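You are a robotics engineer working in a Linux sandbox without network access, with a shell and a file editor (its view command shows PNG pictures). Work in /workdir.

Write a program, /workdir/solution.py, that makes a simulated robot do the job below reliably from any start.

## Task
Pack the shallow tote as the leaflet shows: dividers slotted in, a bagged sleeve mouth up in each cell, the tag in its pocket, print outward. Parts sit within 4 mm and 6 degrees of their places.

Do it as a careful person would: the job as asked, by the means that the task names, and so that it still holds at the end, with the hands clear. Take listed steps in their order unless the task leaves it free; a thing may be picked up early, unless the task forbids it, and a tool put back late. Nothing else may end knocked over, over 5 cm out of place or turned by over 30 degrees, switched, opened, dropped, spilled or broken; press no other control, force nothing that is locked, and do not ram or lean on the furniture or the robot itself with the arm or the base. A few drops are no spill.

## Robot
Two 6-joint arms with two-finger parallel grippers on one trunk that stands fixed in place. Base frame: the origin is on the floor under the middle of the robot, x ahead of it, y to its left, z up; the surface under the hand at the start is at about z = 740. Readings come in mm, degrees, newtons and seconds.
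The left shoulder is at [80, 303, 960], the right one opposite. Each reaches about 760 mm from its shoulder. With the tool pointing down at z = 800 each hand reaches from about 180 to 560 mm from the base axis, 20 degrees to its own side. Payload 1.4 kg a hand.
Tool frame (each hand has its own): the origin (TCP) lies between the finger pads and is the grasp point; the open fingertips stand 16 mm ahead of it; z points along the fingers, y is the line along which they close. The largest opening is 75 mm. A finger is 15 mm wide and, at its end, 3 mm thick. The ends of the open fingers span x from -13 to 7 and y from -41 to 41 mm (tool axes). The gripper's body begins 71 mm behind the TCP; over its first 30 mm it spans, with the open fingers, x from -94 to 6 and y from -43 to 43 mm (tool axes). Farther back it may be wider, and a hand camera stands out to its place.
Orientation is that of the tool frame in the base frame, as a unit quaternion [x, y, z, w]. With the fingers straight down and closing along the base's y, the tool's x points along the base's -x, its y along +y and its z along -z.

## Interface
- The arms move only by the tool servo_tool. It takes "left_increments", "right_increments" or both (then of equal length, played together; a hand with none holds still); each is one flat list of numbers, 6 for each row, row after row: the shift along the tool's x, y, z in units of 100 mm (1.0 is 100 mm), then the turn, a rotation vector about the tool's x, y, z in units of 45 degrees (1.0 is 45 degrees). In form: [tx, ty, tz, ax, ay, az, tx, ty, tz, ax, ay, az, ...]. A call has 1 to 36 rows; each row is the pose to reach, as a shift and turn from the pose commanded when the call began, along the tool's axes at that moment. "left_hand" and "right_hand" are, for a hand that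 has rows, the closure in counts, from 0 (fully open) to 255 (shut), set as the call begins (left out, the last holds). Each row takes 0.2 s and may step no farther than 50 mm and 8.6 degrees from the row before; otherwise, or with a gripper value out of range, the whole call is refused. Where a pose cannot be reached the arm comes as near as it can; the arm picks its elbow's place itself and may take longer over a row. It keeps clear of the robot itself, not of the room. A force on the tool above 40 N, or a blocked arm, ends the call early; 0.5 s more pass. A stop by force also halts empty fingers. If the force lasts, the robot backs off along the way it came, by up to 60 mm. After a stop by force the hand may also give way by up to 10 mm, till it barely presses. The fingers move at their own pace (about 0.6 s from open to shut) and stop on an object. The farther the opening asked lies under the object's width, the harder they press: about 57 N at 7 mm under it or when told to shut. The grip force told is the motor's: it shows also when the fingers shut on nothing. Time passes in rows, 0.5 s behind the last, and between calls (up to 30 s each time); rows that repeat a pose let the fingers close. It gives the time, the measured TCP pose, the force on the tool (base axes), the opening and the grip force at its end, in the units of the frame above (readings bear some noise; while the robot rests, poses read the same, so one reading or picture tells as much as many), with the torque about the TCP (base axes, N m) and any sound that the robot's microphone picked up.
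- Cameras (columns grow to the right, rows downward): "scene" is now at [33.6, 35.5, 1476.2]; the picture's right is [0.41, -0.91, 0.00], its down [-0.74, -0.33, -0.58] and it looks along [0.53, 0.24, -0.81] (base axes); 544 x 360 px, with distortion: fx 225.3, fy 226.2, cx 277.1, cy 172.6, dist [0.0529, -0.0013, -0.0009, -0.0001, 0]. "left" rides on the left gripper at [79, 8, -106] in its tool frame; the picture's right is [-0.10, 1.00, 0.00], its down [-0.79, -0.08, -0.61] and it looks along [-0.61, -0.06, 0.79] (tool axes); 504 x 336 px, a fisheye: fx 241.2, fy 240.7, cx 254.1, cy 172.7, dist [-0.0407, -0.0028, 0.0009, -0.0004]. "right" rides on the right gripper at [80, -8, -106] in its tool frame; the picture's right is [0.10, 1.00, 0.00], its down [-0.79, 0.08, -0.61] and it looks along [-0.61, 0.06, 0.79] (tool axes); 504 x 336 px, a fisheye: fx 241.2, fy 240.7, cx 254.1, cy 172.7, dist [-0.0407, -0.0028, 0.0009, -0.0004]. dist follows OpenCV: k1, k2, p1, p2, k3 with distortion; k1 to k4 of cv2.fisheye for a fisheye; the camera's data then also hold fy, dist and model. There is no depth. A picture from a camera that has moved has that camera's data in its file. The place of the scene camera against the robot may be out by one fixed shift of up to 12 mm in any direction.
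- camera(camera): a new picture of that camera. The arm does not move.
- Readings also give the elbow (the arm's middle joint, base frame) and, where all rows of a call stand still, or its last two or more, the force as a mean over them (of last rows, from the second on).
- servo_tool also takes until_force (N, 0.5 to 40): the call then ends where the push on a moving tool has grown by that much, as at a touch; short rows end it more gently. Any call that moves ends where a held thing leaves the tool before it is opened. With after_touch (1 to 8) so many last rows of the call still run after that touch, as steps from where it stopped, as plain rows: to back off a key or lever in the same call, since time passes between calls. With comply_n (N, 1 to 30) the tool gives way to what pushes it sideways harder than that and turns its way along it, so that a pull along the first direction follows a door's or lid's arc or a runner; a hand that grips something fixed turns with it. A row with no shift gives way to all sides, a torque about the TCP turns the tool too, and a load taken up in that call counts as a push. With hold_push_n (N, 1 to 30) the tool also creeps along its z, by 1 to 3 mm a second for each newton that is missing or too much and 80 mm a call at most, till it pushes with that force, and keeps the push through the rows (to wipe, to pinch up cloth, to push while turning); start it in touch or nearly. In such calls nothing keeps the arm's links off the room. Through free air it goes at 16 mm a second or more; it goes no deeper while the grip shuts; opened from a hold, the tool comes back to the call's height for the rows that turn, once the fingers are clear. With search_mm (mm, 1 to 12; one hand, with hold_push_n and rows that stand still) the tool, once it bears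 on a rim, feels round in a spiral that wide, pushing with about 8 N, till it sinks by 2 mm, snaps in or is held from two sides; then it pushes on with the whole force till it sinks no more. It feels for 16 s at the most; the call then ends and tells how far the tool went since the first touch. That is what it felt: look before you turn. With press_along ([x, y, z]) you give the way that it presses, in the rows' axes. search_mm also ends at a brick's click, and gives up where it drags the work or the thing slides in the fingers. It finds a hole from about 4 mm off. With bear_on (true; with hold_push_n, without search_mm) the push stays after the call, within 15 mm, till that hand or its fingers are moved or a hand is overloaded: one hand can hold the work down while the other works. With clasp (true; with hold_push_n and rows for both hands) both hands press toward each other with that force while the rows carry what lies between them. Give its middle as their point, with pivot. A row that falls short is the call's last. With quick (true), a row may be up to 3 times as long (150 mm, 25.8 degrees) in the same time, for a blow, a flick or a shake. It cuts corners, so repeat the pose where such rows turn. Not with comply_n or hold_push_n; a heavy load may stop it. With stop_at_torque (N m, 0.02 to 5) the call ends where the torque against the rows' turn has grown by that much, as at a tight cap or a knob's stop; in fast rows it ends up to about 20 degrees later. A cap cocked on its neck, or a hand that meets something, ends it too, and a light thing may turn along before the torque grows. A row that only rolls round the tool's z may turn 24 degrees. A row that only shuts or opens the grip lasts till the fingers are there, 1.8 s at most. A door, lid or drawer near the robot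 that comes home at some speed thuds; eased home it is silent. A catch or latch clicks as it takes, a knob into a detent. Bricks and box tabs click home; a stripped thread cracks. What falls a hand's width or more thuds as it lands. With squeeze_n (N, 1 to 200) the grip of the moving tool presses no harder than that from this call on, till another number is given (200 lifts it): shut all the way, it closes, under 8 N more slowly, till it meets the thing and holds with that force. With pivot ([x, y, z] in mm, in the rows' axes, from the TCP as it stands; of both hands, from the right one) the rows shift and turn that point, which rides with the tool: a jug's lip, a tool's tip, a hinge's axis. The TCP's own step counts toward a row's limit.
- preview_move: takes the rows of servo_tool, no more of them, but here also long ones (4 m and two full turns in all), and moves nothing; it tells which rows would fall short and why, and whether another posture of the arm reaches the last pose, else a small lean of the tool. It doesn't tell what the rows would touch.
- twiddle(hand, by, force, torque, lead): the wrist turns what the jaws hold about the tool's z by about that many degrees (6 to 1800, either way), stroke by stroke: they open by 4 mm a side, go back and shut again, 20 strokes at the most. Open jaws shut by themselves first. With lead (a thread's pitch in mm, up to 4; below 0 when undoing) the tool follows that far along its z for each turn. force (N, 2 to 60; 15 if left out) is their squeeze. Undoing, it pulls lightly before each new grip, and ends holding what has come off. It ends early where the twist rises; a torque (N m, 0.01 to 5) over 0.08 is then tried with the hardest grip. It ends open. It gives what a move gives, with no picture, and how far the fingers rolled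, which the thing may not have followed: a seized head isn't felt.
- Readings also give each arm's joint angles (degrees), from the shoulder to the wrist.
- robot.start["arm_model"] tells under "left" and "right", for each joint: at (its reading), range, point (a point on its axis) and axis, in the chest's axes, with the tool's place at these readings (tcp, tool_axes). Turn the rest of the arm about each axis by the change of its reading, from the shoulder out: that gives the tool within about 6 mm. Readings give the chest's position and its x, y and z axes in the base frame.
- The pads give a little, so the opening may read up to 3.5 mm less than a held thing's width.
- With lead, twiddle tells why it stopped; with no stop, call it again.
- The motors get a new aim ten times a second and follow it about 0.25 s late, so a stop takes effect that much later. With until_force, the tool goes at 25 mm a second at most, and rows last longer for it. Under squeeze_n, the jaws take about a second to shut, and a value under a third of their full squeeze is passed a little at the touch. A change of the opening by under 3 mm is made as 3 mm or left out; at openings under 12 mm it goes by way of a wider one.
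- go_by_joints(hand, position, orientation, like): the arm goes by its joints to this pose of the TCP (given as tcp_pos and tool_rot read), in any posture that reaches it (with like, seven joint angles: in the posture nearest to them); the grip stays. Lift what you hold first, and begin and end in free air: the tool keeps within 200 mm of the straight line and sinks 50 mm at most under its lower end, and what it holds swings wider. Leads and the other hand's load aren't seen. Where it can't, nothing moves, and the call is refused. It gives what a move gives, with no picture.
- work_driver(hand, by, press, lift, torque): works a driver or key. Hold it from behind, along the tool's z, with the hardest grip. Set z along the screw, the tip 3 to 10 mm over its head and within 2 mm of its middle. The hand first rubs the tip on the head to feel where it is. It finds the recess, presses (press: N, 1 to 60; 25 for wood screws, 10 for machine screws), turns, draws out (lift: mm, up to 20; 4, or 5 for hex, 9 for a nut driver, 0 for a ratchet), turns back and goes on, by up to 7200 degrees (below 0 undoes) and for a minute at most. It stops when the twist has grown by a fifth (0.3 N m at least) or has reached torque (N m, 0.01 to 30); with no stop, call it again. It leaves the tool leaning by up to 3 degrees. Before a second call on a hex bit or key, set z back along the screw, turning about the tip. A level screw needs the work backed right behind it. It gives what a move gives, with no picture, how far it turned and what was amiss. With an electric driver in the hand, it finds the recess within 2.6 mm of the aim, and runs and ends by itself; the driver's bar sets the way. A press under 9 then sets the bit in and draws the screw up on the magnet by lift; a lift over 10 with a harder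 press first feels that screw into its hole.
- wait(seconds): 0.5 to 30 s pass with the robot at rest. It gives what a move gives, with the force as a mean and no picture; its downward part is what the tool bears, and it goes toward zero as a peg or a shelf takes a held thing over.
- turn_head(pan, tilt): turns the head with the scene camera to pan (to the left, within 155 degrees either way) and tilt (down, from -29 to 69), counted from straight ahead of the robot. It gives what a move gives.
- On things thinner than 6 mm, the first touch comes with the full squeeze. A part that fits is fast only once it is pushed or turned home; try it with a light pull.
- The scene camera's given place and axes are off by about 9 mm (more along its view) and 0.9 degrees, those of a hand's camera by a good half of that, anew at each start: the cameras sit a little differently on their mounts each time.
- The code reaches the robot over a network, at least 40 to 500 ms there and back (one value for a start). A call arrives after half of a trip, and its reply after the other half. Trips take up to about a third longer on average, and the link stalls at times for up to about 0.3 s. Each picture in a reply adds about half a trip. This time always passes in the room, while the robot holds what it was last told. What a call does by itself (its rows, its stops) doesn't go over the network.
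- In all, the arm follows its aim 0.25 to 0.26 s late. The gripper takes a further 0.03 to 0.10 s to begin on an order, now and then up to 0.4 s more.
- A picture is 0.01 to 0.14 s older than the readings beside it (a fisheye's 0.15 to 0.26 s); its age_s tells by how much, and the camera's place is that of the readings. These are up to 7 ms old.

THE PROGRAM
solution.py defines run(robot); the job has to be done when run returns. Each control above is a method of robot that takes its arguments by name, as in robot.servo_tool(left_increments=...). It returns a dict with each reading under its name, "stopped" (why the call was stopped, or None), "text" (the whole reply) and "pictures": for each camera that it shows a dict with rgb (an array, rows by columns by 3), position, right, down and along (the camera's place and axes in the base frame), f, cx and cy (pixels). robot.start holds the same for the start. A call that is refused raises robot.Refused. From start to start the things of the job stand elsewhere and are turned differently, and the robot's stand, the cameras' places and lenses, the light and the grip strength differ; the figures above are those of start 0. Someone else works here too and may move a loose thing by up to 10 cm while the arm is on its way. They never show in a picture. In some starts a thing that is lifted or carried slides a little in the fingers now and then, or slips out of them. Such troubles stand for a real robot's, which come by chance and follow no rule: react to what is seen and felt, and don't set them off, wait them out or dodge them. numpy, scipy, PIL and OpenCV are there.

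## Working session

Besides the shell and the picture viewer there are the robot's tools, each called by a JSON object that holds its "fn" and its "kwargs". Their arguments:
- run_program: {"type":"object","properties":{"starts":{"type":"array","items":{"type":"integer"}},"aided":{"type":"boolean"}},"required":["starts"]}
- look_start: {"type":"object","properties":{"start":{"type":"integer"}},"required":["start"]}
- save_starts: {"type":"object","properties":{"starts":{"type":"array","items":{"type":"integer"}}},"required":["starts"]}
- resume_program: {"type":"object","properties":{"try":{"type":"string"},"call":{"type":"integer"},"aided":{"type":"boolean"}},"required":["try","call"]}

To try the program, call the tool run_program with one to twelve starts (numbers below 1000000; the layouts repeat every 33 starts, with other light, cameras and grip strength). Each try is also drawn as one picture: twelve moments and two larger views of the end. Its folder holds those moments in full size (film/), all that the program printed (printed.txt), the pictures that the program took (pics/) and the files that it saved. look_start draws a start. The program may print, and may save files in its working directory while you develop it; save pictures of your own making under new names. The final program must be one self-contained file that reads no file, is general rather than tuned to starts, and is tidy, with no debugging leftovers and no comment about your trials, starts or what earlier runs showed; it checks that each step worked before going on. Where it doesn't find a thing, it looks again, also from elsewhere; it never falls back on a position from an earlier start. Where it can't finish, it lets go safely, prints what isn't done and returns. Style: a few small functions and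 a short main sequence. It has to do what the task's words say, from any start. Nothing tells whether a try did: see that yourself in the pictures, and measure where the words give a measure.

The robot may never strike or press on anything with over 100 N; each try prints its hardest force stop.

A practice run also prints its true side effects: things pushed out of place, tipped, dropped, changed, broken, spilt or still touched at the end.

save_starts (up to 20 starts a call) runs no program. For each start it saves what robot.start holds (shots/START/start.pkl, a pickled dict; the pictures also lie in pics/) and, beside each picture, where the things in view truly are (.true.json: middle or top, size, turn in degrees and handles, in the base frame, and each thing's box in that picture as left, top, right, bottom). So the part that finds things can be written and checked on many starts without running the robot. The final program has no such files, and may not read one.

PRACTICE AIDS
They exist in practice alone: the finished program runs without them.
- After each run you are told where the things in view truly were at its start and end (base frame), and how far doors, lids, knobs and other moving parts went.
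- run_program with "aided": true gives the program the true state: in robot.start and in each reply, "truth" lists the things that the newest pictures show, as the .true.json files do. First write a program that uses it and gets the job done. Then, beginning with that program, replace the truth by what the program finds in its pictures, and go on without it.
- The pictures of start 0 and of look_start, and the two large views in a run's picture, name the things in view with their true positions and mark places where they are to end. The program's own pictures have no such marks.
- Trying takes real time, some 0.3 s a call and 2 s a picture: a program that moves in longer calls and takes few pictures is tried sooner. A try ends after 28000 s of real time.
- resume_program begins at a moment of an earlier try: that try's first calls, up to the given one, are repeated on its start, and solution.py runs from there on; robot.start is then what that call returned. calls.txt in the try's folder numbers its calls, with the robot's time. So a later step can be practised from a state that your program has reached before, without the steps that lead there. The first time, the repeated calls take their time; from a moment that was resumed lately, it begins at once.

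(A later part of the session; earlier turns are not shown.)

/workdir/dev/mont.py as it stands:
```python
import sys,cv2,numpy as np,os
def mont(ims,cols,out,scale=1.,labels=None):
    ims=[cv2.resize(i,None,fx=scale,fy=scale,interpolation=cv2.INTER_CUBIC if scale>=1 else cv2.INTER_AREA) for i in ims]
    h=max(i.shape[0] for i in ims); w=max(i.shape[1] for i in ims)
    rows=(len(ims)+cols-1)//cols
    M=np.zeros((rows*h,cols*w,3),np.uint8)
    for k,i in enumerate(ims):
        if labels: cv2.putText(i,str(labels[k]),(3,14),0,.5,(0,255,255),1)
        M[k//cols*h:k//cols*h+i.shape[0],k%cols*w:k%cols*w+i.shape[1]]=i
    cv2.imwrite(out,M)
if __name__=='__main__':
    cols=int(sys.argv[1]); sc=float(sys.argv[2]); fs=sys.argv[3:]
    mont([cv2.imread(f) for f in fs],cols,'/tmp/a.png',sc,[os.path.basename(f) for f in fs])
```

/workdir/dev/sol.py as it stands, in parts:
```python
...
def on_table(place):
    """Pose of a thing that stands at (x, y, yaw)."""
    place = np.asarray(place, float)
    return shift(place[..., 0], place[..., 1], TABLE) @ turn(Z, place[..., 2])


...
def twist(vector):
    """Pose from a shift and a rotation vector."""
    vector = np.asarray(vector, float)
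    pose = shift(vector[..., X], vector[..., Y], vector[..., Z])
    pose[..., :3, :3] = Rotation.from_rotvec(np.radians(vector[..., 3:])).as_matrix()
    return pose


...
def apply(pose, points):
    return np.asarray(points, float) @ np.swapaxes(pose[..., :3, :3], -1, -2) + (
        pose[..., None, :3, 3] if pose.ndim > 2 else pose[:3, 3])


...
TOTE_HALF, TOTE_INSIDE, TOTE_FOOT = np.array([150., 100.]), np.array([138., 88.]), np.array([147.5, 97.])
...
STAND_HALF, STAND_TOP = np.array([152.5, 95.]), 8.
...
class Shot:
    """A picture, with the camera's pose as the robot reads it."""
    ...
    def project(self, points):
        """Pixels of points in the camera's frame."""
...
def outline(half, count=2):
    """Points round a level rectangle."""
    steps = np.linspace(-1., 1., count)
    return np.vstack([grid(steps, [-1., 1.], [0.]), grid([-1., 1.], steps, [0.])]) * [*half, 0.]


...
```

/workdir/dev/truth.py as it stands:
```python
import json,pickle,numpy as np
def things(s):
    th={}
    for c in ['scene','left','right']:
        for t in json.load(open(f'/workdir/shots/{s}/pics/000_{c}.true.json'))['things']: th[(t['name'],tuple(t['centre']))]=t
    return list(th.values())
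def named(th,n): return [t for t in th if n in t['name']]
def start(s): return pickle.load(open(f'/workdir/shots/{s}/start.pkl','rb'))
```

```bash
cd /workdir && R=runs/009_start1; head -135 $R/log.txt | cut -c1-190
```

```text
[0 t0] f1 right right ok 63 0.70 off [11.7 -5.2 -3.8 0.2 0 0] m2.8 
[0 t0] f2 left left ok 78 0.87 off [4.7 0 -2.8 0.2 0 -0.1] m1.2 
[0 t0] == survey step 0
[1 t5] mv r 20 [135 -580 990] miss [0.2 -0.8 0.1] [0.3 0.4 0] room 16 w 75.0 
[2 t9] mv l 15 [135 580 990] miss [-1.9 0.7 -0.9] [-0.4 0 0] room 36 w 75.0 
[4 t10] f3 scene tote ok 176 0.97 off [-1.2 -2.9 0.1 -0.1 0.1 0] m0.2 [326.6 40.6 84.1]
[4 t10] f4 scene stand ok 449 0.75 off [-2.1 -0.2 -0.2 0 0.1 -0.2] m0.2 [398.5 -294.8 350]
[5 t17] mv l 22 [223 52 885] miss [1.7 -1 2] [0.3 -0.3 0.1] room 49 w 75.0 
[6 t17] f5 left tote ok 115 0.56 off [8.7 -10.6 -2 0.6 -0.3 1.3] m1.8 [336.4 41.4 84]
[7 t25] mv r 32 [398 -45 885] miss [0 1.2 -0.3] [0.5 0.6 0.1] room 37 w 75.0 
[8 t25] f6 right tote ok 127 1.00 off [0.2 -3.7 4.8 1.3 0.4 -3] m1.6 [338.2 41.9 84]
[8 t25] == take_flat step 0
[9 t27] grip right (24.0,) 24.2
[10 t33] mv r 25 [388 -217 829] miss [1.3 -1.2 1.3] [0.3 0.2 -0.7] room 36 w 24.2 
[11 t33] f7 right stand ok 291 0.80 off [3.8 -0.4 -1.8 0 -0.4 -0.4] m1.8 [410.2 -296.2 349.8]
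[12 t35] mv r 3 [391 -220 812] miss [0.2 0.6 -0.6] [0.1 0.3 -0.2] room 99 w 24.2 
[13 t37] mv r 4 [391 -220 784] miss [-1.2 0.7 0] [0 0.1 0] room 109 w 24.2 
[14 t38] grip right (0.0,) 3.0
[15 t40] mv r 5 [389 -219 823] miss [0.4 0.5 -2.2] [-0.4 -0.3 0.1] room 100 w 3.0 c
[15 t40] == slot_in step 0
[16 t46] mv l 23 [135 580 990] miss [-0.2 1.6 2.7] [-0.2 -0.3 -0.4] room 48 w 75.0 
[17 t50] mv r 17 [335 3 856] miss [0.7 0 0.3] [0 0.1 0.3] room 52 w 3.0 
[18 t50] f8 right tote ok 52 1.00 off [-2.8 -2.9 1.8 0 0.5 0.1] m2.0 [337.7 37.4 264.3]
[19 t58] mv l 25 [296 230 1021] miss [-2.2 -1.5 0.4] [-0.2 0 -0.2] room 30 w 75.0 
[20 t58] f9 left tote ok 118 0.88 off [-1.2 -9 -8.2 -2.2 0.7 0] m2.7 [342.1 34.9 263.5]
[20 t58] f10 left part ok 132 0.87 off [-0.3 0.8 -2.6 0.4 1.7 0.6] m2.5 seat [-2 -2.8 73.9 0.4 2.2 0.2]
[21 t60] mv r 2 [338 2 846] miss [-0.3 -0.3 -0.8] [-0.1 0.3 0.1] room 71 w 3.0 
[22 t60] f11 right tote ok 52 1.00 off [-1.3 0.2 1.1 0.1 0.3 -0.2] m1.4 [341.9 34.6 263.4]
[22 t60] f12 right part ok 43 0.96 off [-0.1 0 0.4 -0.5 1.2 -0.4] m1.8 seat [1.8 0.2 66.1 -0.2 -1.2 -0.3]
[23 t60] f13 left tote ok 114 0.91 off [-0.1 0.4 -0.3 -0.1 0 -0.1] m1.1 [342.8 34.5 263.3]
[23 t60] f14 left part ok 143 0.99 off [4.9 -0.1 -1.3 0.3 0.5 0] m1.8 seat [6.5 0.4 64.5 -0.2 -0.6 -0.3]
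[24 t62] mv r 3 [339 -2 836] miss [0.9 0.1 -1.3] [0.3 -0.2 0.2] room 83 w 3.0 
[25 t62] f15 right tote ok 51 1.00 off [-1.3 -0.5 0.7 0 0.2 0.1] m1.1 [343.3 34.6 263.4]
[25 t62] f16 right part ok 43 0.96 off [-0.3 -0.1 0 -0.1 0.4 -0.1] m0.8 seat [1.8 -1.6 56 -0.4 -2.6 -0.4]
[26 t62] f17 left tote ok 114 0.93 off [0 0.2 -0.1 0 0 0] m0.6 [343.8 34.4 263.4]
[26 t62] f18 left part ok 148 0.99 off [0.5 0.1 -0.8 0.2 -0.2 0] m1.0 seat [2.1 -1.4 55.1 -0.3 -2.7 -0.4]
[27 t65] mv r 5 [339 -8 832] miss [-0.2 4.3 0.4] [0.2 -0.9 -0.5] room 86 w 3.0 c
[28 t65] f19 right tote ok 51 1.00 off [0.2 -2 -0.2 -0.2 -0.1 0.2] m1.9 [343.7 34.2 263.3]
[28 t65] f20 right part ok 44 0.96 off [-0.2 -0.1 0.1 -0.1 0.3 0] m0.7 seat [0.9 -0.7 52.1 -0.5 -0.7 0.2]
[29 t65] f21 left tote ok 114 0.97 off [0 0.3 -0.1 0 0 0] m0.6 [344 34.1 263.3]
[29 t65] f22 left part ok 133 0.97 off [0.4 -0.1 0.6 0.2 -0.6 0] m1.0 seat [1.2 -0.6 52.6 -0.4 -1.3 0.2]
[30 t70] mv r 12 [340 -6 778] miss [-1.2 3.7 4.2] [-0.2 -1 -0.3] room 89 w 3.0 c
[31 t70] f23 right tote ok 25 1.00 off [0.3 -1.5 -0.3 -0.2 -0.1 0] m1.1 [344 33.8 263.2]
[31 t70] f24 right part ok 44 0.96 off [-0.1 0 -0.2 0.1 0 -0.1] m0.7 seat [3.5 0.5 1.9 0.1 -1.1 0.3]
[32 t70] f25 left tote ok 98 0.99 off [0.1 0.3 -0.1 0 0 0] m0.7 [344.4 33.7 263.2]
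[32 t70] f26 left part ok 86 0.91 off [-0.1 -0.3 1.1 0.2 -0.5 -0.1] m1.1 seat [3.4 0.3 2.9 0.2 -1.6 0.2]
[33 t72] grip right (np.float64(13.0),) 13.1
[34 t74] mv r 7 [341 -3 838] miss [-0.5 -0.4 0.2] [0 -0.1 -0.2] room 84 w 13.1 c
[35 t74] f27 left tote ok 113 0.93 off [0 0.1 -0.1 0 0 0] m0.4 [344.6 33.4 263.2]
[35 t74] f28 left part ok 161 0.99 off [-1.1 -0.4 0.5 1.3 0.7 0.1] m1.6 seat [2.2 -0.4 3.6 1.7 -0.9 0.3]
[35 t74] == take_flat step 1
[36 t76] grip right (24.0,) 24.2
[37 t80] mv r 17 [436 -284 829] miss [0.5 1.4 1.9] [-0.3 -0.1 -0.4] room 63 w 24.2 
[38 t80] f29 right stand ok 217 0.98 off [-2.2 -2.7 -1.9 -0.5 0.3 0] m2.4 [410.7 -303.7 349]
[39 t83] mv r 3 [435 -284 812] miss [-0.6 -0.2 -1.6] [-0.1 0.2 0.2] room 88 w 24.2 
[40 t84] mv r 4 [435 -284 784] miss [-0.4 0.4 -1.2] [-0.2 0.2 -0.1] room 97 w 24.2 
[41 t86] grip right (0.0,) 3.0
[42 t88] mv r 6 [435 -284 822] miss [-0.8 -0.1 -1.9] [-0.1 -0.1 0] room 87 w 3.0 c
[42 t88] == slot_in step 1
[43 t92] mv r 14 [311 38 855] miss [-2.8 0.3 -2.4] [0.2 0.2 0] room 52 w 3.0 
[44 t92] f30 right tote ok 98 1.00 off [-1.9 -2.3 1.3 -0.5 0.4 0] m2.4 [344.1 33.4 263.2]
[45 t94] mv l 4 [311 181 982] miss [-1.3 -0.7 1.6] [0 -0.3 0.3] room 34 w 75.0 
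[46 t94] f31 left tote ok 92 0.93 off [-0.5 0.3 -0.7 0 0 0] m0.6 [344.2 33.4 263.2]
[46 t94] f32 left part ok 104 0.50 off [-0.4 0.7 -1.5 0.3 -0.1 0] m1.2 seat [-2.1 -0.9 72.6 -0.3 -0.2 0]
[47 t96] mv r 2 [314 37 844] miss [-0.5 0.8 -0.1] [0.1 0.2 -0.2] room 69 w 3.0 
[48 t96] f33 right tote ok 101 1.00 off [-1.2 -1.7 0.9 -0.2 0.2 0.2] m1.8 [344 33.4 263.2]
[48 t96] f34 right part ok 48 1.00 off [0.7 0 0.3 -0.4 0.1 0.1] m1.0 seat [2.7 0 67.1 -0.7 -4.4 0.1]
[49 t96] f35 left tote ok 93 0.94 off [0.3 0.2 0 0 0 0] m0.6 [344.2 33.4 263.2]
[49 t96] f36 left part ok 103 0.50 off [-0.3 0.4 0.3 0.1 -0.1 0.1] m0.8 seat [2.3 0.1 67.3 -0.6 -4.5 0.2]
[50 t99] mv r 3 [314 37 834] miss [0.3 -0.9 0.2] [0.1 -0.1 -0.1] room 77 w 3.0 
[51 t99] f37 right tote ok 99 1.00 off [-0.3 -0.4 0.2 -0.1 0.1 0] m0.6 [344.3 33.5 263.1]
[51 t99] f38 right part ok 48 1.00 off [0.1 0 0.2 -0.1 0.1 0] m0.6 seat [2.2 -1 58.2 -0.3 -4.7 0.1]
[52 t99] f39 left tote ok 92 0.95 off [0.2 0.2 0 0 0 0] m0.5 [344.5 33.4 263.1]
[52 t99] f40 left part ok 97 0.50 off [-0.5 0.5 0.2 0 0 0.1] m1.1 seat [1.7 -0.9 58.2 -0.3 -4.7 0.1]
[53 t102] mv r 7 [309 38 829] miss [1.9 0 -0.4] [-0.4 0 0.3] room 75 w 3.0 c
[54 t102] f41 right tote ok 99 1.00 off [0.5 -1 0 -0.2 -0.1 0] m1.0 [344.5 33.6 263.1]
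[54 t102] f42 right part ok 45 0.96 off [0.2 0 0.3 -0.1 -0.2 -0.1] m0.5 seat [-0.3 0.4 50.9 0.4 -0.4 -0.3]
[55 t102] f43 left tote ok 93 0.96 off [0.2 0.2 0 0 0 0] m0.6 [344.7 33.5 263.1]
[55 t102] f44 left part ok 106 0.69 off [-0.1 0.4 -0.1 0.1 0.2 0] m0.8 seat [-0.5 0.5 50.6 0.4 -0.2 -0.3]
[56 t106] mv r 11 [312 38 775] miss [0 0.7 4.5] [-0.2 0.2 0.2] room 77 w 3.0 c
[57 t106] f45 right tote ok 68 1.00 off [-1 -0.5 -0.1 -0.1 0.2 0] m1.1 [344.8 33.7 263]
[57 t106] f46 right part ok 27 0.96 off [0 0 -0.1 0 0 0] m0.1 seat [0.4 -0.3 1.4 0.1 0 -0.2]
[58 t106] f47 left tote ok 50 1.00 off [0 0.4 0 0 0 -0.1] m0.9 [345.1 33.6 263]
[58 t106] f48 left part ok 109 0.86 off [-2.7 -0.2 1.1 0.1 0 0] m1.8 seat [-2.6 -0.4 2.5 0.1 0 -0.2]
[59 t109] grip right (np.float64(13.0),) 13.1
[60 t111] mv r 7 [311 36 830] miss [1.4 1.7 -0.1] [-0.4 -0.2 0] room 74 w 13.1 c
[61 t111] f49 left tote ok 96 0.95 off [0.2 0.3 0.1 0 0 0] m0.8 [345.4 33.3 263]
[61 t111] f50 left part ok 113 0.90 off [2.1 -3.5 1.2 1.2 -0.2 0.2] m2.4 seat [-1.2 -4.6 -1.5 1.1 -0.2 0]
[61 t111] == take_flat step 2
[62 t113] grip right (24.0,) 24.2
[63 t117] mv r 17 [427 -331 829] miss [-0.6 0.2 -0.2] [-0.1 -0.3 0.3] room 53 w 24.2 
[64 t117] f51 right stand ok 189 0.84 off [1.2 -1.4 -0.9 -0.3 -0.1 -0.3] m1.9 [411.4 -303.1 349]
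[65 t120] mv r 3 [427 -331 812] miss [-1.1 -0.1 -0.8] [0.3 0.3 0.2] room 131 w 24.2 
[66 t121] mv r 4 [427 -331 784] miss [1 -0.3 1.2] [-0.2 0.2 0.1] room 126 w 24.2 
[67 t123] grip right (0.0,) 3.0
[68 t125] mv r 5 [429 -331 825] miss [1.6 -0.1 -2.4] [0 -0.3 0] room 129 w 3.0 c
[68 t125] == slot_in step 2
[69 t131] mv l 25 [135 580 990] miss [0.4 -0.3 -1.7] [0.2 -0.2 0.4] room 48 w 75.0 
[70 t136] mv r 19 [323 107 858] miss [-0.8 -2.2 0.3] [-0.2 0 -0.3] room 50 w 3.0 
[71 t136] f52 right tote ok 112 1.00 off [-1.4 -2.1 0.5 -0.2 0.3 -0.1] m1.7 [344.5 34.3 263]
[72 t142] mv l 26 [346 254 982] miss [-0.1 3.5 0.4] [-0.3 0.2 -0.5] room 30 w 75.0 
[73 t142] f53 left tote ok 122 0.94 off [3.1 -3.8 -1.8 -0.7 -0.1 0] m2.3 [344.8 33.3 262.9]
[73 t142] f54 left part ok 89 0.50 off [1.7 0.4 -2.4 0.3 -0.2 0] m1.4 seat [2.8 -2.4 75 0 -0.3 0.3]
[74 t144] mv r 2 [323 105 848] miss [-0.9 -1.3 -2.1] [0.2 0.4 -0.3] room 62 w 3.0 
[75 t144] f55 right tote ok 110 1.00 off [-1.9 -1.3 1 0 0.3 0.1] m1.8 [344.4 33 263]
[75 t144] f56 right part ok 43 0.71 off [1.1 -0.1 0.9 -0.5 0.3 -0.1] m1.5 seat [2.9 -2.7 65.2 -1.2 -3.9 0]
[76 t144] f57 left tote ok 109 0.91 off [0.3 0 -0.3 0 0 0] m0.7 [344.4 32.7 263]
[76 t144] f58 left part ok 61 0.44 off [-0.4 0.3 -0.2 0 -0.4 0] m0.9 seat [2.6 -2.3 65.1 -1.2 -4.2 0]
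[77 t147] mv r 2 [322 105 837] miss [-0.6 1.7 2.5] [-0.1 0.1 0] room 69 w 3.0 
[78 t147] f59 right tote ok 107 1.00 off [-1 -1.3 0.2 -0.1 0.1 0] m1.5 [344.2 32.8 263]
[78 t147] f60 right part ok 49 0.89 off [0 0 0.3 -0.1 0.1 0] m0.5 seat [1.8 0.8 60.4 -0.1 -4.5 0]
[79 t147] f61 left tote ok 104 0.89 off [0.2 0.1 -0.2 0 0 0] m0.5 [344.2 32.6 263]
[79 t147] f62 left part ok 61 0.43 off [-0.2 0.2 -0.3 0 -0.2 0] m0.7 seat [1.6 1.1 60.2 -0.1 -4.7 0]
[80 t150] mv r 7 [317 105 832] miss [1.9 0.1 -0.8] [-0.2 -0.7 0.6] room 67 w 3.0 c
[81 t150] f63 right tote ok 102 0.97 off [0.3 -0.4 -0.2 -0.1 0 -0.2] m0.9 [344.1 32.6 263]
[81 t150] f64 right part ok 45 1.00 off [-0.2 0 0.2 -0.1 0.1 0] m0.4 seat [-1.3 0.4 51 0.4 -0.7 -0.3]
[82 t150] f65 left tote ok 102 0.90 off [0 0 -0.1 0 0 0.1] m0.6 [344.2 32.5 263.1]
[82 t150] f66 left part ok 85 0.58 off [-0.2 0.3 -1.4 0 0.2 0] m1.4 seat [-1.4 0.6 49.6 0.4 -0.4 -0.3]
[83 t154] mv r 11 [320 105 779] miss [0.2 1.6 2.2] [-0.1 -0.2 0.3] room 69 w 3.0 c
[84 t154] f67 right tote ok 91 1.00 off [-0.9 -1 0 -0.1 0.2 0] m1.2 [344 32.5 263.1]
[84 t154] f68 right part FAIL 9 0.82 off [0 0.1 0.3 0 0.1 0] m0.4 seat [0.8 0.7 -0.8 0.1 -0.3 -0.2]
[85 t154] f69 left tote ok 98 0.87 off [0.1 0.2 -0.1 0 0 0] m0.5 [344.2 32.4 263.1]
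[85 t154] f70 left part FAIL 82 0.04 off [1.1 0.1 -0.3 0.1 -0.7 0] m1.0 seat [0.7 0.7 -0.8 0.1 -0.3 -0.2]
[86 t157] grip right (np.float64(13.0),) 13.0
[87 t159] mv r 7 [321 105 834] miss [1.8 1 -1.5] [-0.5 -0.3 0.4] room 67 w 13.0 c
[88 t159] f71 left tote ok 92 0.69 off [0.1 0 0 0 0 0] m0.2 [344.2 32.4 263.1]
[88 t159] f72 left part FAIL 118 0.31 off [2.1 -1.3 0.3 1.5 0.1 0.2] m1.9 seat [-0.1 0.3 -2.9 0.2 -0.3 -0.2]
[88 t159] == take_flat step 3
[89 t161] grip right (24.0,) 24.0
[90 t166] mv r 21 [417 -379 829] miss [-1.1 0.4 -3.1] [-0.1 -0.3 0.6] room 55 w 24.0 
[91 t166] f73 right stand ok 139 0.89 off [-1.2 -3 -3.4 -0.7 0.3 0.1] m3.8 [410.9 -305 349.1]
[92 t168] mv r 3 [417 -380 812] miss [-0.4 0.5 -0.5] [-0.3 0 0] room 93 w 24.0 
[93 t170] mv r 4 [417 -380 784] miss [1.1 0.3 1.7] [-0.1 0 0] room 100 w 24.0 
[94 t171] grip right (0.0,) 3.0
[95 t174] mv r 6 [417 -380 824] miss [-0.7 -0.5 -2.2] [0.1 -0.3 0] room 90 w 3.0 c
```

View /workdir/runs/009_start1/film.png

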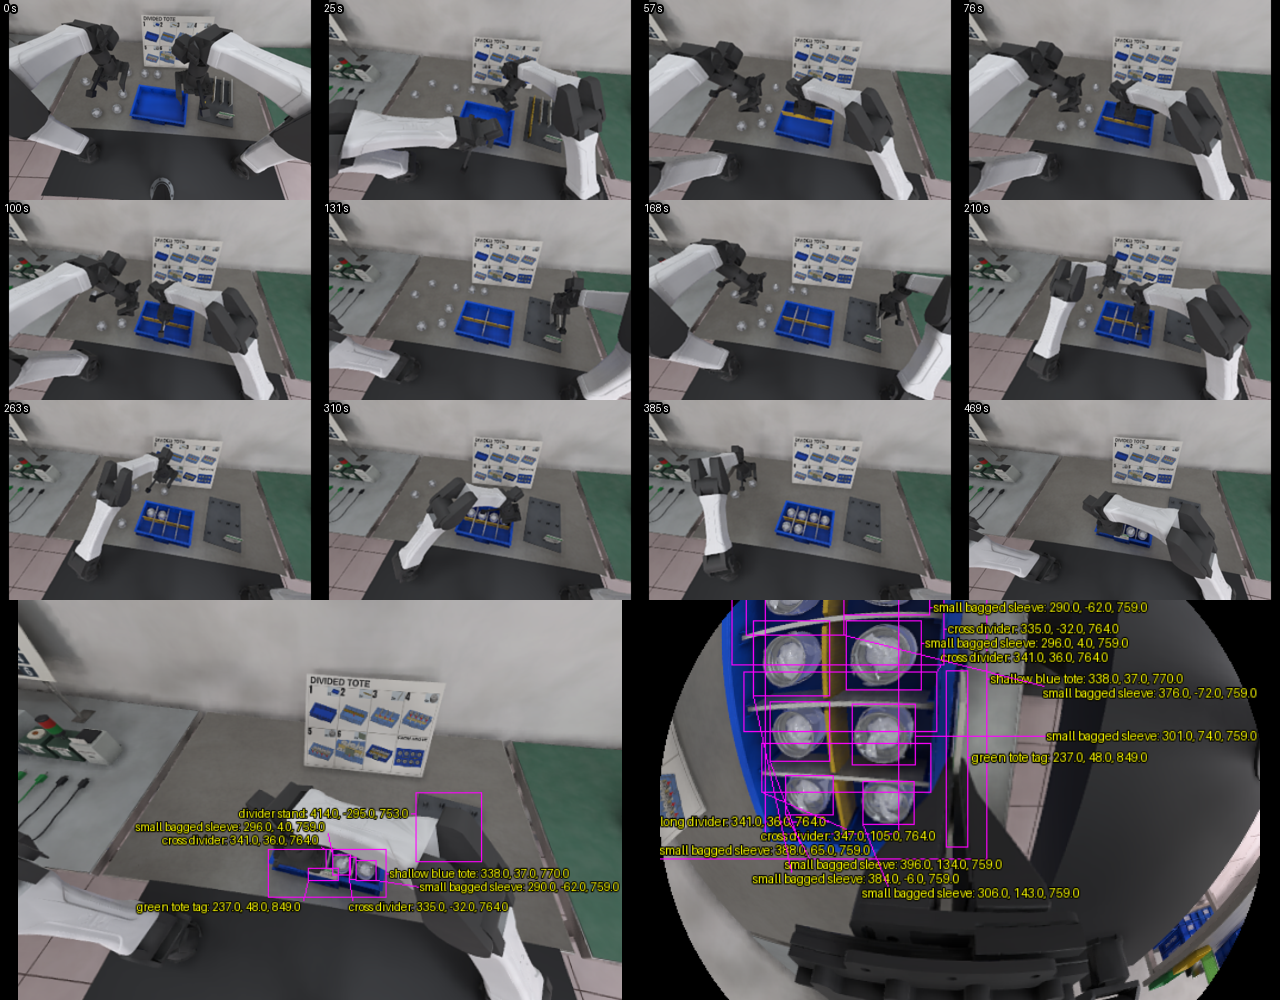

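```bash
cd /workdir && cat > dev/fits.py <<'E'
"""usage: fits.py run cols scale[:crop] fit numbers... -> /tmp/a.png (fits on the same picture are joined with +)"""
import sys,pickle,glob; sys.path.insert(0,'/workdir/dev')
import sol,cv2,numpy as np
from sol import *
from mont import mont
def load(run,k):
    f=pickle.load(open(f'{run}/fit{k:03d}.pkl','rb'))
    if f['n']: cam,pic,tr=pickle.load(open(f"{run}/shot{f['n']:03d}.pkl",'rb'))
    else:
        import json; cam=f['name']; pic=json.load(open(f'{run}/pics/000_{cam}.json')); pic['rgb']=cv2.imread(f'{run}/pics/000_{cam}.png')[...,::-1]; tr=None
    sh=Shot(cam,pic); sh.clear=np.unpackbits(f['clear'])[:sh.clear.size].reshape(sh.clear.shape).astype(np.float32)
    return f,sh,tr
def draw(run,ks,scale,crop=0):
    im=None
    for k in ks:
        f,sh,_=load(run,k)
        if im is None: im=cv2.resize((sh.rgb[...,::-1]*(.7+.3*sh.clear[...,None])).astype(np.uint8),None,fx=scale,fy=scale,interpolation=cv2.INTER_CUBIC)
        px=(sh.project(apply(f['pose']@twist(f['fit'][0]),f['edges'][:,:3]))+.5)*scale-.5
        for u,v in px:
            if 0<=u<im.shape[1]-1 and 0<=v<im.shape[0]-1: cv2.circle(im,(int(round(u)),int(round(v))),1 if scale>=2 else 0,(0,0,255) if f['ok'] else (255,0,255),-1)
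    if crop:
        u,v=np.clip(np.median(px,0),0,im.shape[1::-1]).astype(int); im=cv2.copyMakeBorder(im,crop,crop,crop,crop,0)[v:v+2*crop,u:u+2*crop].copy()
    return im
def find(run): return run if '/' in run else glob.glob(f'/workdir/runs/*{run}')[-1]
if __name__=='__main__':
    run=find(sys.argv[1]); sc,*crop=sys.argv[3].split(':')
    mont([draw(run,[int(k) for k in a.split('+')],float(sc),int(crop[0]) if crop else 0) for a in sys.argv[4:]],int(sys.argv[2]),'/tmp/a.png',1,sys.argv[4:])
E
python dev/fits.py 009_start1 2 1.5 5 6 11+12 13+14 35+36 69+70
```

```text
(no output)
```

View /tmp/a.png

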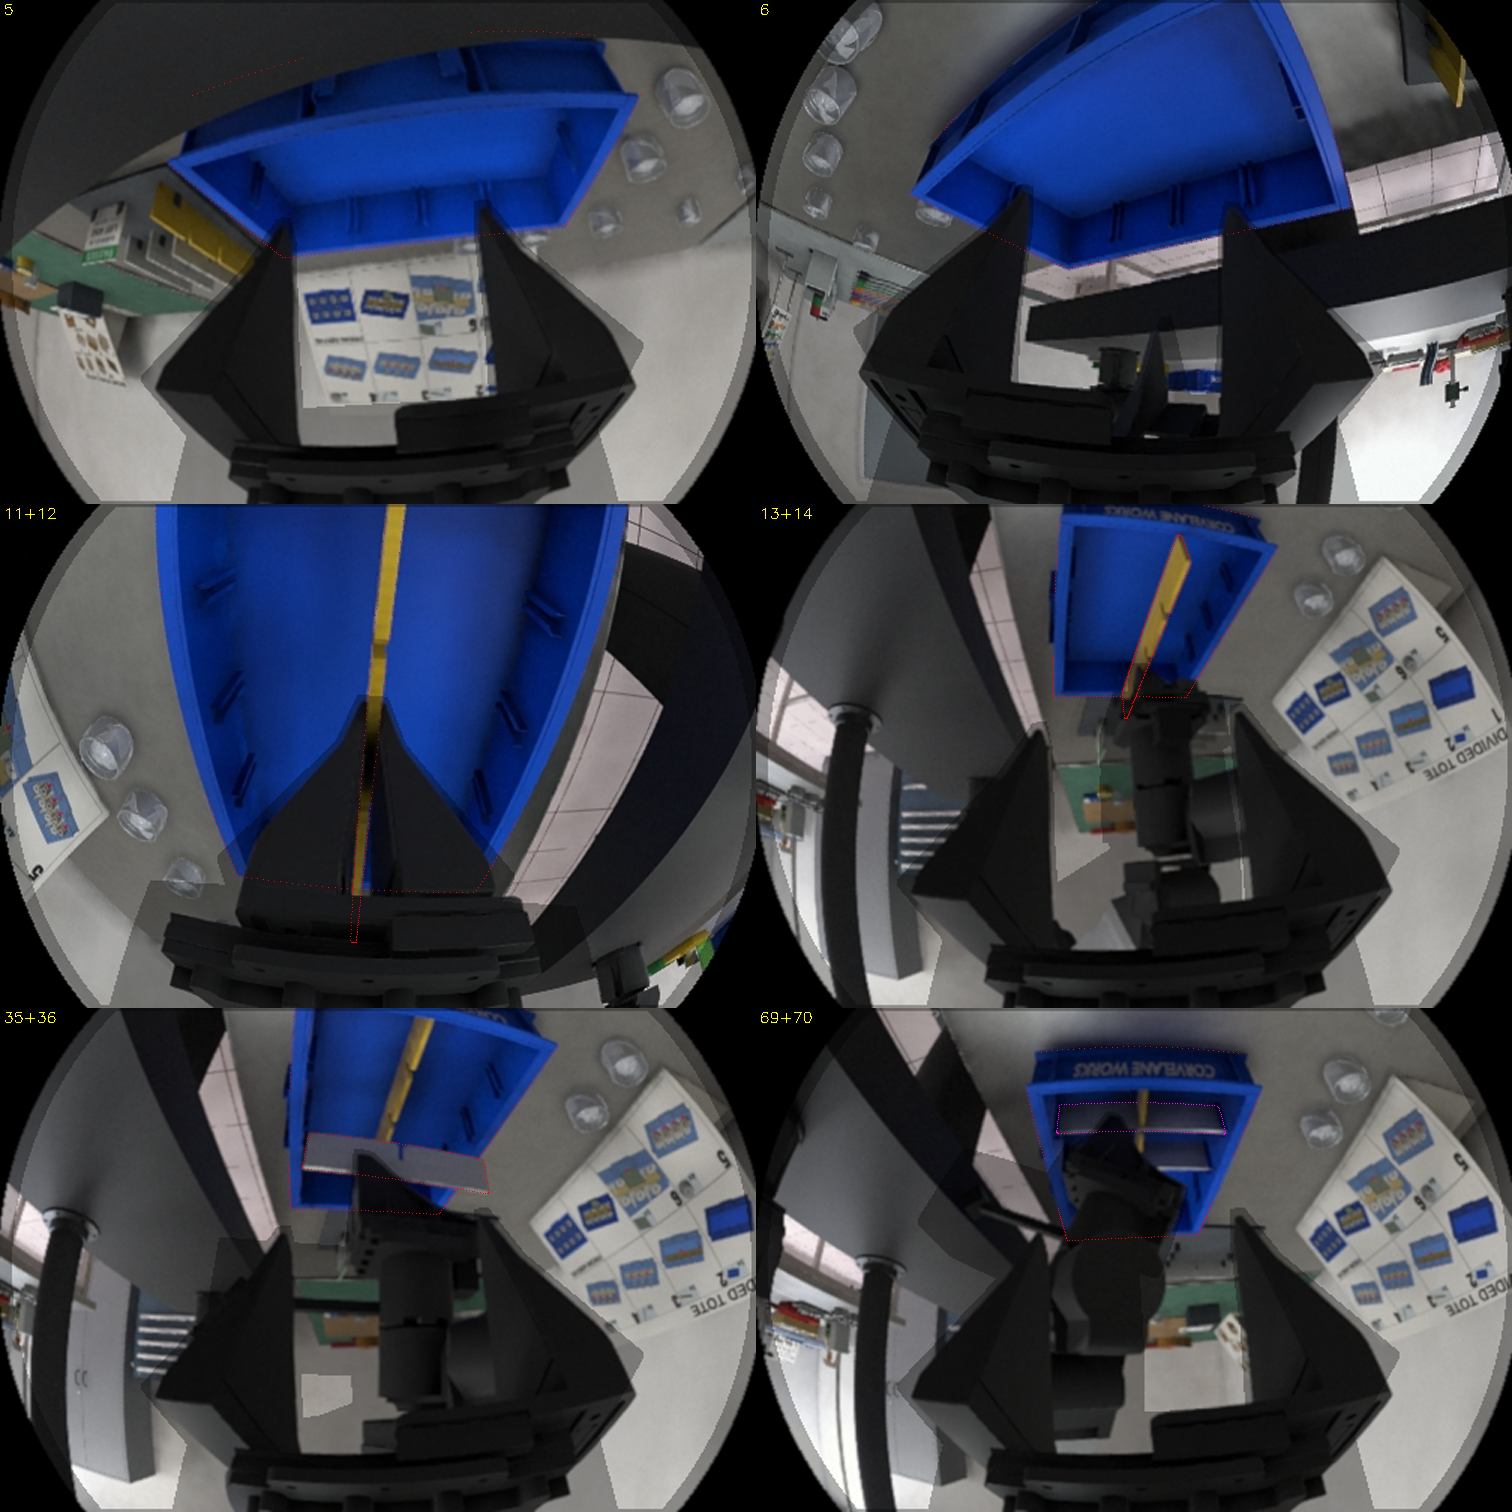

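```bash
cd /workdir && R=runs/009_start1; grep -n "take_sleeve" $R/log.txt | head -3; awk '/take_sleeve step 4/,/take_sleeve step 6/' $R/log.txt | cut -c1-150; grep -c . $R/log.txt; awk '/take_sleeve step 6/,0' $R/log.txt | grep -E "part|grip l.*\(0" | cut -c1-130 | awk '{ $1="";$2=""; print}' | sed 's/left part//' | head -50
cat > dev/score.py <<'E'
"""Errors of the end state from a run's report (the 'truly, at the end' line is read from the last shot's truth or given text)."""
E
ls $R | grep -v -E "^(fit|shot)"; cat $R/printed.txt | head -5
```

```text
166:[114 t197] == take_sleeve step 4
193:[134 t226] == take_sleeve step 5
215:[151 t258] == take_sleeve step 6
[114 t197] == take_sleeve step 4
[115 t199] grip left (70.0,) 70.1
[116 t203] mv l 14 [564 164 832] miss [1.1 -1.5 0.7] [0.2 -0.3 0.3] room 51 w 70.1 
[117 t203] f95 left part ok 87 0.85 off [17.3 -2 -2.3 0.1 -0.1 0] m2.3 at [579.9 158.1 769.5]
[118 t206] mv l 6 [580 158 793] miss [-1.7 0.3 -1.4] [0 0.4 0] room 54 w 70.1 
[119 t206] f96 left part ok 81 0.74 off [0.7 -1.3 -0.2 0.1 -0.2 -0.1] m1.1 at [580.1 157.5 769.3]
[120 t208] mv l 3 [580 158 771] miss [0.8 0.1 2.3] [0.1 -0.3 0.1] room 55 w 70.1 
[121 t208] f97 left part ok 82 0.78 off [0.3 -0.8 0 0.1 -0.1 0] m0.8 at [580.1 157.2 769.3]
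[122 t210] grip left (0.0,) 46.9
[122 t210] == set_in_cell step 4
[123 t214] mv l 14 [401 131 844] miss [-2 1.3 -6.6] [0.3 0.7 -0.6] room 35 w 46.9 
[124 t214] f98 left tote ok 127 0.96 off [-0.3 -0.4 0.1 0 -0.3 -0.1] m1.7 [344.3 32.9 263.2]
[124 t214] f99 left part ok 66 0.89 off [-0.7 -0.1 0.2 0.1 -0.9 0] m0.8 seat [-1.7 -1.9 61.9 -0.3 0.1 0.6]
[125 t217] mv l 8 [401 131 781] miss [-1.6 1.4 -1.8] [0.3 0.2 0] room 137 w 46.9 
[126 t217] f100 left tote ok 92 0.86 off [1.5 0.5 0.5 0.1 -0.2 0] m1.3 [344.2 32.8 263.3]
[126 t217] f101 left part ok 23 1.00 off [0.1 0 0.1 0 -0.1 0] m0.1 seat [-2.9 -1.4 3 -0.3 0.4 -0.1]
[127 t219] mv l 1 [401 131 781] miss [-1 0.8 -0.3] [0.3 0.3 0.1] room 154 w 46.9 
[128 t219] f102 left tote ok 99 0.94 off [0.5 -0.5 0.2 -0.1 0 0] m1.1 [344.1 32.6 263.3]
[128 t219] f103 left part ok 25 1.00 off [0 0 -0.1 0 -0.2 0] m0.2 seat [-1.2 -0.3 4.5 -0.3 0.1 -0.2]
[129 t220] mv l 1 [401 130 781] miss [0.4 -0.3 0.1] [0.1 0.2 0.2] room 154 w 46.9 
[130 t220] f104 left tote ok 97 0.94 off [0 0.2 -0.2 0 0 0] m0.7 [344.2 32.5 263.2]
[130 t220] f105 left part ok 25 1.00 off [0 0 -0.1 0 -0.2 0] m0.1 seat [0.3 0.1 5.2 -0.1 0 -0.2]
[131 t223] mv l 3 [401 130 775] miss [0.9 -0.6 2.1] [0 -0.1 -0.2] room 154 w 46.9 c
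[132 t224] grip left (np.float64(57.0),) 57.0
[133 t226] mv l 8 [403 129 837] miss [3.3 -2.4 3.5] [-0.7 -0.8 0.2] room 135 w 57.0 c
[134 t226] f106 left tote ok 117 0.98 off [-0.9 -0.5 -0.2 -0.1 -0.1 0] m1.4 [344.1 33 263.2]
[134 t226] f107 left part ok 53 0.91 off [-0.7 -1.7 -0.1 0 0 0] m0.8 seat [1.7 0.5 0.8 0.3 -0.4 0.2]
[134 t226] == take_sleeve step 5
[135 t228] grip left (70.0,) 69.9
[136 t232] mv l 15 [398 282 832] miss [2.8 -3.5 0.7] [0.8 -0.4 -0.2] room 107 w 69.9 
[137 t232] f108 left part ok 74 0.68 off [15.5 -6.9 0 0 -0.1 0] m2.1 at [412.7 275.4 769.8]
[138 t235] mv l 6 [413 275 794] miss [0.6 -0.7 1.4] [0.4 -0.3 -0.1] room 110 w 69.9 
[139 t235] f109 left part ok 72 0.70 off [0.9 -0.5 -0.3 0 0 0] m0.8 at [413.3 275 769.6]
[140 t237] mv l 3 [413 275 772] miss [0.8 0.2 1.1] [0.3 0.2 -0.1] room 115 w 69.9 
[141 t237] f110 left part ok 71 0.69 off [0.3 0 -0.2 0.1 0.1 0] m0.7 at [413.5 274.9 769.5]
[142 t239] grip left (0.0,) 46.7
[142 t239] == set_in_cell step 5
[143 t245] mv r 25 [135 -580 990] miss [-3.3 -5.3 -3.8] [0.1 0 0.2] room 48 w 13.1 
[144 t249] mv l 14 [393 61 844] miss [-2.7 3.4 -5.2] [0 1.2 -0.4] room 121 w 46.7 
[145 t249] f111 left tote ok 89 1.00 off [0.1 0.9 0.9 0 -0.2 0.2] m1.1 [344.5 33.1 263.3]
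[145 t249] f112 left part ok 62 0.80 off [0.3 0.1 -0.3 0 -0.5 0] m0.4 seat [-4 -1.8 61.8 -0.1 0.9 0.1]
[146 t252] mv l 9 [393 61 782] miss [-0.5 0 -0.9] [-0.1 0.3 0] room 154 w 46.7 
[147 t252] f113 left tote ok 73 1.00 off [1.1 0 1 0 -0.2 -0.1] m1.2 [344.5 33 263.2]
[147 t252] f114 left part ok 31 0.66 off [0.5 0 0.1 0 0.8 0] m0.8 seat [-0.7 0 3.4 0.2 1.2 0.1]
[148 t254] mv l 2 [393 61 776] miss [0.7 -0.8 2.5] [-0.1 0.1 -0.2] room 159 w 46.7 c
[149 t256] grip left (np.float64(57.0),) 56.8
[150 t258] mv l 8 [395 60 838] miss [4.3 -2.3 3.5] [-0.3 -0.7 0.2] room 157 w 56.8 c
[151 t258] f115 left tote ok 86 0.93 off [0.9 1.2 0.3 0.1 -0.1 0.1] m1.1 [344.7 32.9 263.3]
[151 t258] f116 left part ok 53 0.57 off [-1.2 -1.9 0.2 -0.2 0.3 0] m1.1 seat [0.3 -0.8 1.3 -0.1 0 0.2]
[151 t258] == take_sleeve step 6
378
  f117  ok 74 0.65 off [14.7 1.1 1.3 0.1 -0.2 0] m1.8 at [576.4 72 770.2]
  f118  ok 71 0.64 off [0.6 -0.1 -0.1 0.1 -0.2 0] m0.6 at [576.6 71.8 770.1]
  f119  ok 73 0.69 off [0 -0.9 0.3 0 -0.1 -0.1] m0.8 at [576.3 71.6 770.1]
  grip left (0.0,) 46.9
  f121  ok 62 0.75 off [0.9 0 -0.1 0 -0.6 0] m0.6 seat [-5.4 0.7 61.1 -0.3 0.9 0.2]
  f123  ok 30 0.81 off [-0.4 0 0.1 0 -0.3 0] m0.4 seat [-3 -0.1 2 0 0.4 0]
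  f125  ok 31 0.66 off [0.3 -0.1 0.1 0.1 0.7 0] m0.7 seat [-0.9 -1.7 3.5 0 0.9 0]
  f127  ok 35 0.77 off [0.1 0 0.1 0 0.4 0] m0.4 seat [-0.5 -1.1 4.1 -0.2 0.8 -0.1]
  f129  ok 55 0.60 off [1.3 -1.6 0 0.1 0.6 0] m1.0 seat [3.3 0.1 1.5 0 0.1 -0.1]
  f130  ok 76 0.70 off [3.8 -17.2 -0.2 0 -0.1 0] m2.2 at [312.1 288.8 769.7]
  f131  ok 74 0.70 off [-0.5 -1.2 -0.2 0 0.1 -0.1] m1.1 at [312.4 288.3 769.5]
  f132  ok 76 0.70 off [0 -0.5 -0.3 0 -0.1 0] m1.0 at [312.5 288.2 769.3]
  grip left (0.0,) 47.0
  f134  ok 59 0.78 off [0 0.1 0.1 0.2 -1 0] m0.9 seat [-5.6 -1.1 60.7 -0.5 0.4 0.1]
  f136  ok 34 0.76 off [1.2 0 0.1 0 1.3 0] m1.5 seat [0.1 0.5 3.4 -0.1 1.6 0]
  f138  ok 57 0.73 off [-2.6 -2.4 -0.7 0.1 0.2 0] m1.8 seat [-0.3 -0.5 2 0.4 -0.1 0.1]
  f139  ok 69 0.66 off [14.6 -6.4 -1.5 0 0 0] m2.1 at [580.6 275.9 769.1]
  f140  ok 69 0.68 off [0.7 -0.6 -0.4 0.1 -0.1 0] m0.8 at [581.2 275.5 768.8]
  f141  ok 74 0.72 off [0.5 0.5 -0.4 0 0 0] m1.0 at [581.6 275.7 768.7]
  grip left (0.0,) 46.7
  f143  ok 65 0.70 off [-0.1 0 -0.2 0 -0.3 0] m0.2 seat [-3.6 -1.1 66.6 -0.6 0.4 0.4]
  f145  ok 23 0.96 off [0.1 0 0.1 0 0 0] m0.1 seat [-1.8 0.2 3.3 0 0.3 0]
  f147  ok 24 0.96 off [0.1 0 -0.1 0 -0.1 0] m0.2 seat [1.5 -0.4 3.7 -0.1 -0.1 -0.1]
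  f149  ok 25 1.00 off [0.1 0 -0.1 0 -0.1 0] m0.1 seat [0.5 0.8 5.2 0.4 -0.2 -0.3]
  f151  ok 38 0.56 off [-0.4 0.4 0.4 0.1 -0.2 0] m0.5 seat [1.1 -0.2 0.5 -0.2 -0.2 0.1]
  f152  ok 81 0.79 off [16.3 6.3 -0.1 0.2 0.4 0] m2.3 at [281.5 398.7 769.8]
  f153  ok 84 0.80 off [1.8 -0.1 -0.1 0.2 0 -0.1] m1.5 at [282.1 397.6 769.5]
  f154  ok 82 0.81 off [-0.2 0 -0.1 0.1 0.1 0] m0.5 at [282 397.6 769.4]
  grip left (0.0,) 46.7
  f156  ok 52 0.55 off [-0.6 0 0.4 0 0.5 0] m0.4 seat [-4.2 -2 63.4 -0.9 0.9 0.4]
  f158  ok 44 1.00 off [0.4 0.1 -0.1 0 0 0] m0.4 seat [-1.2 -1.2 4.2 -0.2 0.7 0.2]
  f160  ok 44 0.98 off [0.2 0 -0.1 0 -0.1 0] m0.2 seat [0 -0.7 4.3 -0.1 0.3 0.1]
  f162  ok 74 0.90 off [-0.1 0 0.1 0 0.1 0] m0.1 seat [0.2 0.7 0.8 0 -0.1 0.2]
  f163  ok 81 0.67 off [11.3 -9 -1.9 0.3 -0.2 0] m2.2 at [591.2 450.6 768.9]
  f164  ok 78 0.66 off [0.4 -2.4 -0.4 0.1 -0.2 -0.1] m1.7 at [591.8 449.4 768.7]
  f165  ok 84 0.83 off [0.3 -1.4 -0.4 0.3 -0.1 -0.1] m1.5 at [592.1 448.8 768.5]
  grip left (0.0,) 47.0
  f167  ok 55 0.60 off [0.1 0 0.2 0.1 0 0] m0.2 seat [-0.4 -2.2 60.9 -0.9 0.7 0.2]
  f169  ok 39 0.85 off [0 0 0.1 0 0 0] m0.1 seat [0 -1.2 4.4 -0.3 0.4 0.3]
  f171  ok 39 0.83 off [0 0 0 0 0 0] m0.0 seat [-0.2 -0.3 5.1 0 0.1 -0.3]
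  f173  ok 71 0.79 off [-0.2 2.6 0 0 0.2 0] m1.2 seat [0.3 2.2 1.3 -0.5 0.3 -0.1]
  f174  ok 73 0.67 off [9.4 -10.4 -0.7 0.3 -0.2 0] m1.9 at [485.1 531.8 769.4]
  f175  ok 66 0.62 off [0.8 -1.5 -0.2 0 -0.1 -0.1] m1.2 at [486 531.4 769.2]
  f176  ok 71 0.68 off [0.3 -0.2 0 0.1 -0.1 0] m0.4 at [486.2 531.3 769.1]
  grip left (0.0,) 47.0
  f178  ok 53 0.65 off [-0.3 0.1 0 0.2 -0.5 0] m0.7 seat [-3.6 -4.4 61.7 -0.8 0.7 0.3]
  f180  ok 28 0.80 off [1.1 0 0.2 0.1 1.1 0] m1.3 seat [-1.3 -1.2 2.9 0.2 1.5 -0.1]
  f182  ok 25 0.78 off [0.6 0 -0.1 0.1 0.4 0] m0.6 seat [-1.9 -0.5 1.8 -0.2 0.8 0]
  f184  ok 29 0.64 off [1.3 0 -0.2 0 0.9 0] m1.1 seat [1.8 -0.4 2.5 -0.1 1.2 -0.1]
  f186  ok 59 0.58 off [-4.8 -1 -0.5 -0.3 0.3 0.1] m2.3 seat [-2.6 2 2.3 0.2 -0.1 -0.1]
calls.txt
film
film.png
log.txt
pics
printed.txt
solution.py
calls 274 shots 111 clock 468.2 real 429
Traceback (most recent call last):
```

```bash
cd /workdir && python dev/fits.py 009_start1 5 2.5:150 117 119 121 127 129 174 176 178 184 186 156 160 162 171 173
```

```text
(no output)
```

View /tmp/a.png

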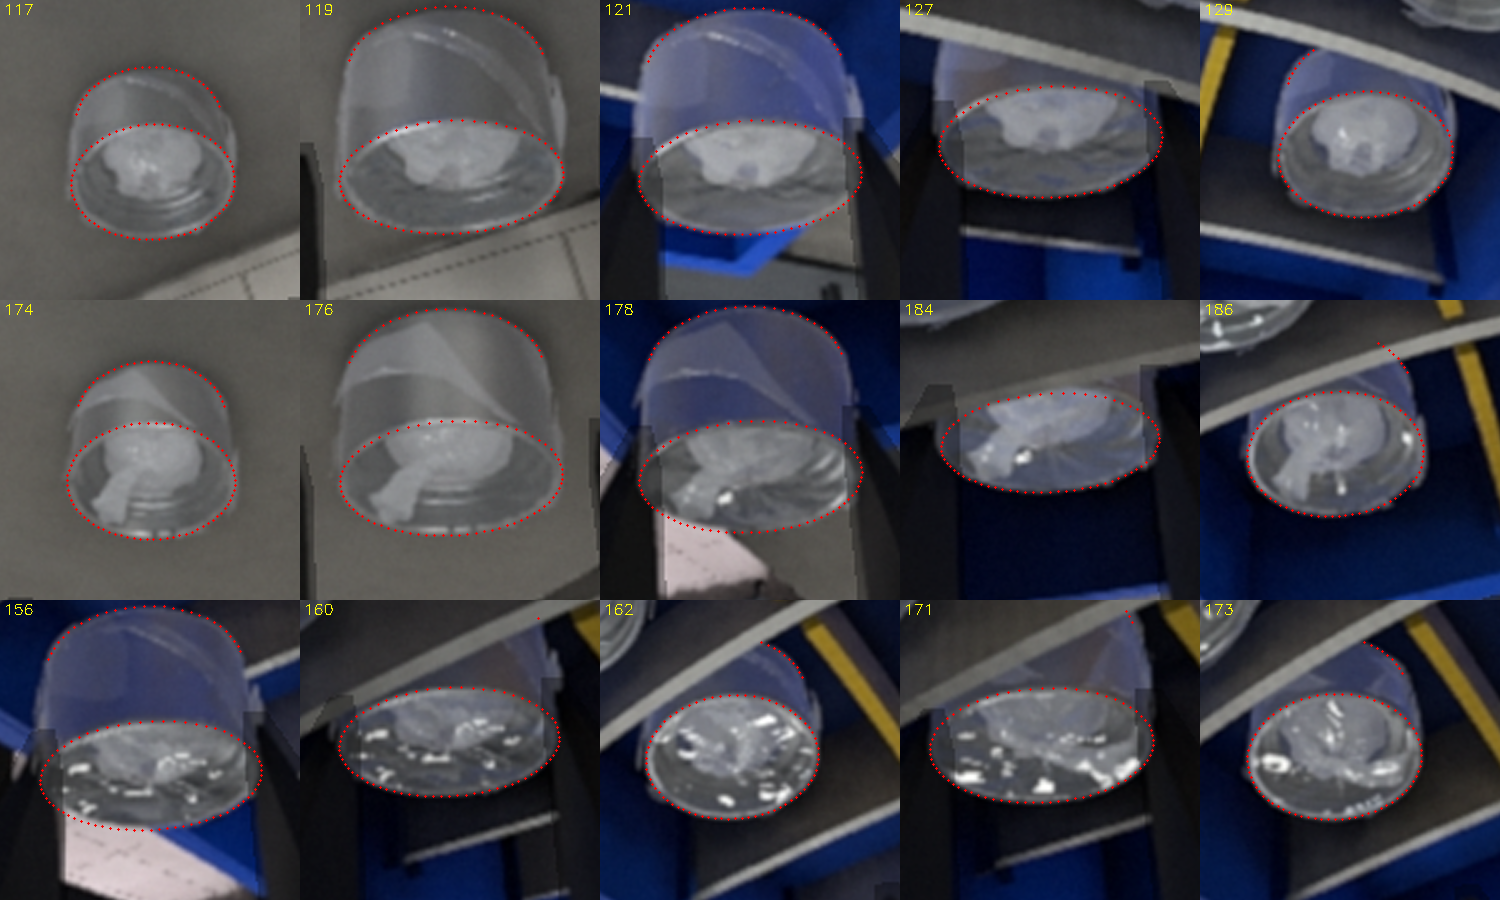

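```bash
cd /workdir && python - <<'E'
import sys; sys.path.insert(0,'dev')
from sol import *
import truth; from data import L
for s in range(33):
    th=truth.things(s); lf=truth.named(th,'leaflet'); l=L[s]
    c=apply(on_table(l['tote']),outline(TOTE_HALF))[:,0]; st=apply(on_table(l['stand']),outline(STAND_HALF))[:,0]; S=np.array(l['sleeves'])
    print(s,'near %.0f'%min(c.min(),st.min(),S[:,0].min()-24),'tote max %.0f stand max %.0f sleeve max %.0f'%(c.max(),st.max(),S[:,0].max()+24), [(t['centre'],t['size'],t['yaw']) for t in lf[:1]])
E
```

```text
0 near 298 tote max 702 stand max 674 sleeve max 673 []
1 near 228 tote max 454 stand max 581 sleeve max 607 []
2 near 341 tote max 679 stand max 673 sleeve max 726 []
3 near 235 tote max 555 stand max 620 sleeve max 632 []
4 near 221 tote max 520 stand max 563 sleeve max 576 [([723.0, 232.0, 873.0], [420.0, 193.0, 265.0], -89.0)]
5 near 288 tote max 667 stand max 687 sleeve max 653 []
6 near 170 tote max 531 stand max 560 sleeve max 390 [([656.0, 183.0, 873.0], [420.0, 193.0, 265.0], -88.0)]
7 near 262 tote max 586 stand max 608 sleeve max 726 []
8 near 224 tote max 505 stand max 582 sleeve max 570 []
9 near 208 tote max 523 stand max 569 sleeve max 564 []
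10 near 297 tote max 664 stand max 699 sleeve max 661 []
11 near 257 tote max 555 stand max 645 sleeve max 670 []
12 near 250 tote max 637 stand max 602 sleeve max 577 []
13 near 286 tote max 663 stand max 618 sleeve max 682 []
14 near 329 tote max 636 stand max 687 sleeve max 709 []
15 near 209 tote max 470 stand max 632 sleeve max 594 []
16 near 299 tote max 699 stand max 637 sleeve max 689 []
17 near 233 tote max 536 stand max 619 sleeve max 639 []
18 near 267 tote max 640 stand max 625 sleeve max 652 []
19 near 228 tote max 448 stand max 604 sleeve max 645 []
20 near 278 tote max 649 stand max 683 sleeve max 624 []
21 near 257 tote max 586 stand max 591 sleeve max 660 []
22 near 274 tote max 662 stand max 701 sleeve max 741 []
23 near 212 tote max 531 stand max 604 sleeve max 565 []
24 near 193 tote max 519 stand max 602 sleeve max 614 []
25 near 269 tote max 594 stand max 654 sleeve max 630 []
26 near 265 tote max 636 stand max 595 sleeve max 627 []
27 near 292 tote max 650 stand max 634 sleeve max 738 []
28 near 271 tote max 638 stand max 605 sleeve max 551 []
29 near 305 tote max 665 stand max 641 sleeve max 610 []
30 near 249 tote max 620 stand max 584 sleeve max 657 []
31 near 204 tote max 573 stand max 540 sleeve max 600 []
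32 near 358 tote max 698 stand max 691 sleeve max 689 []
```

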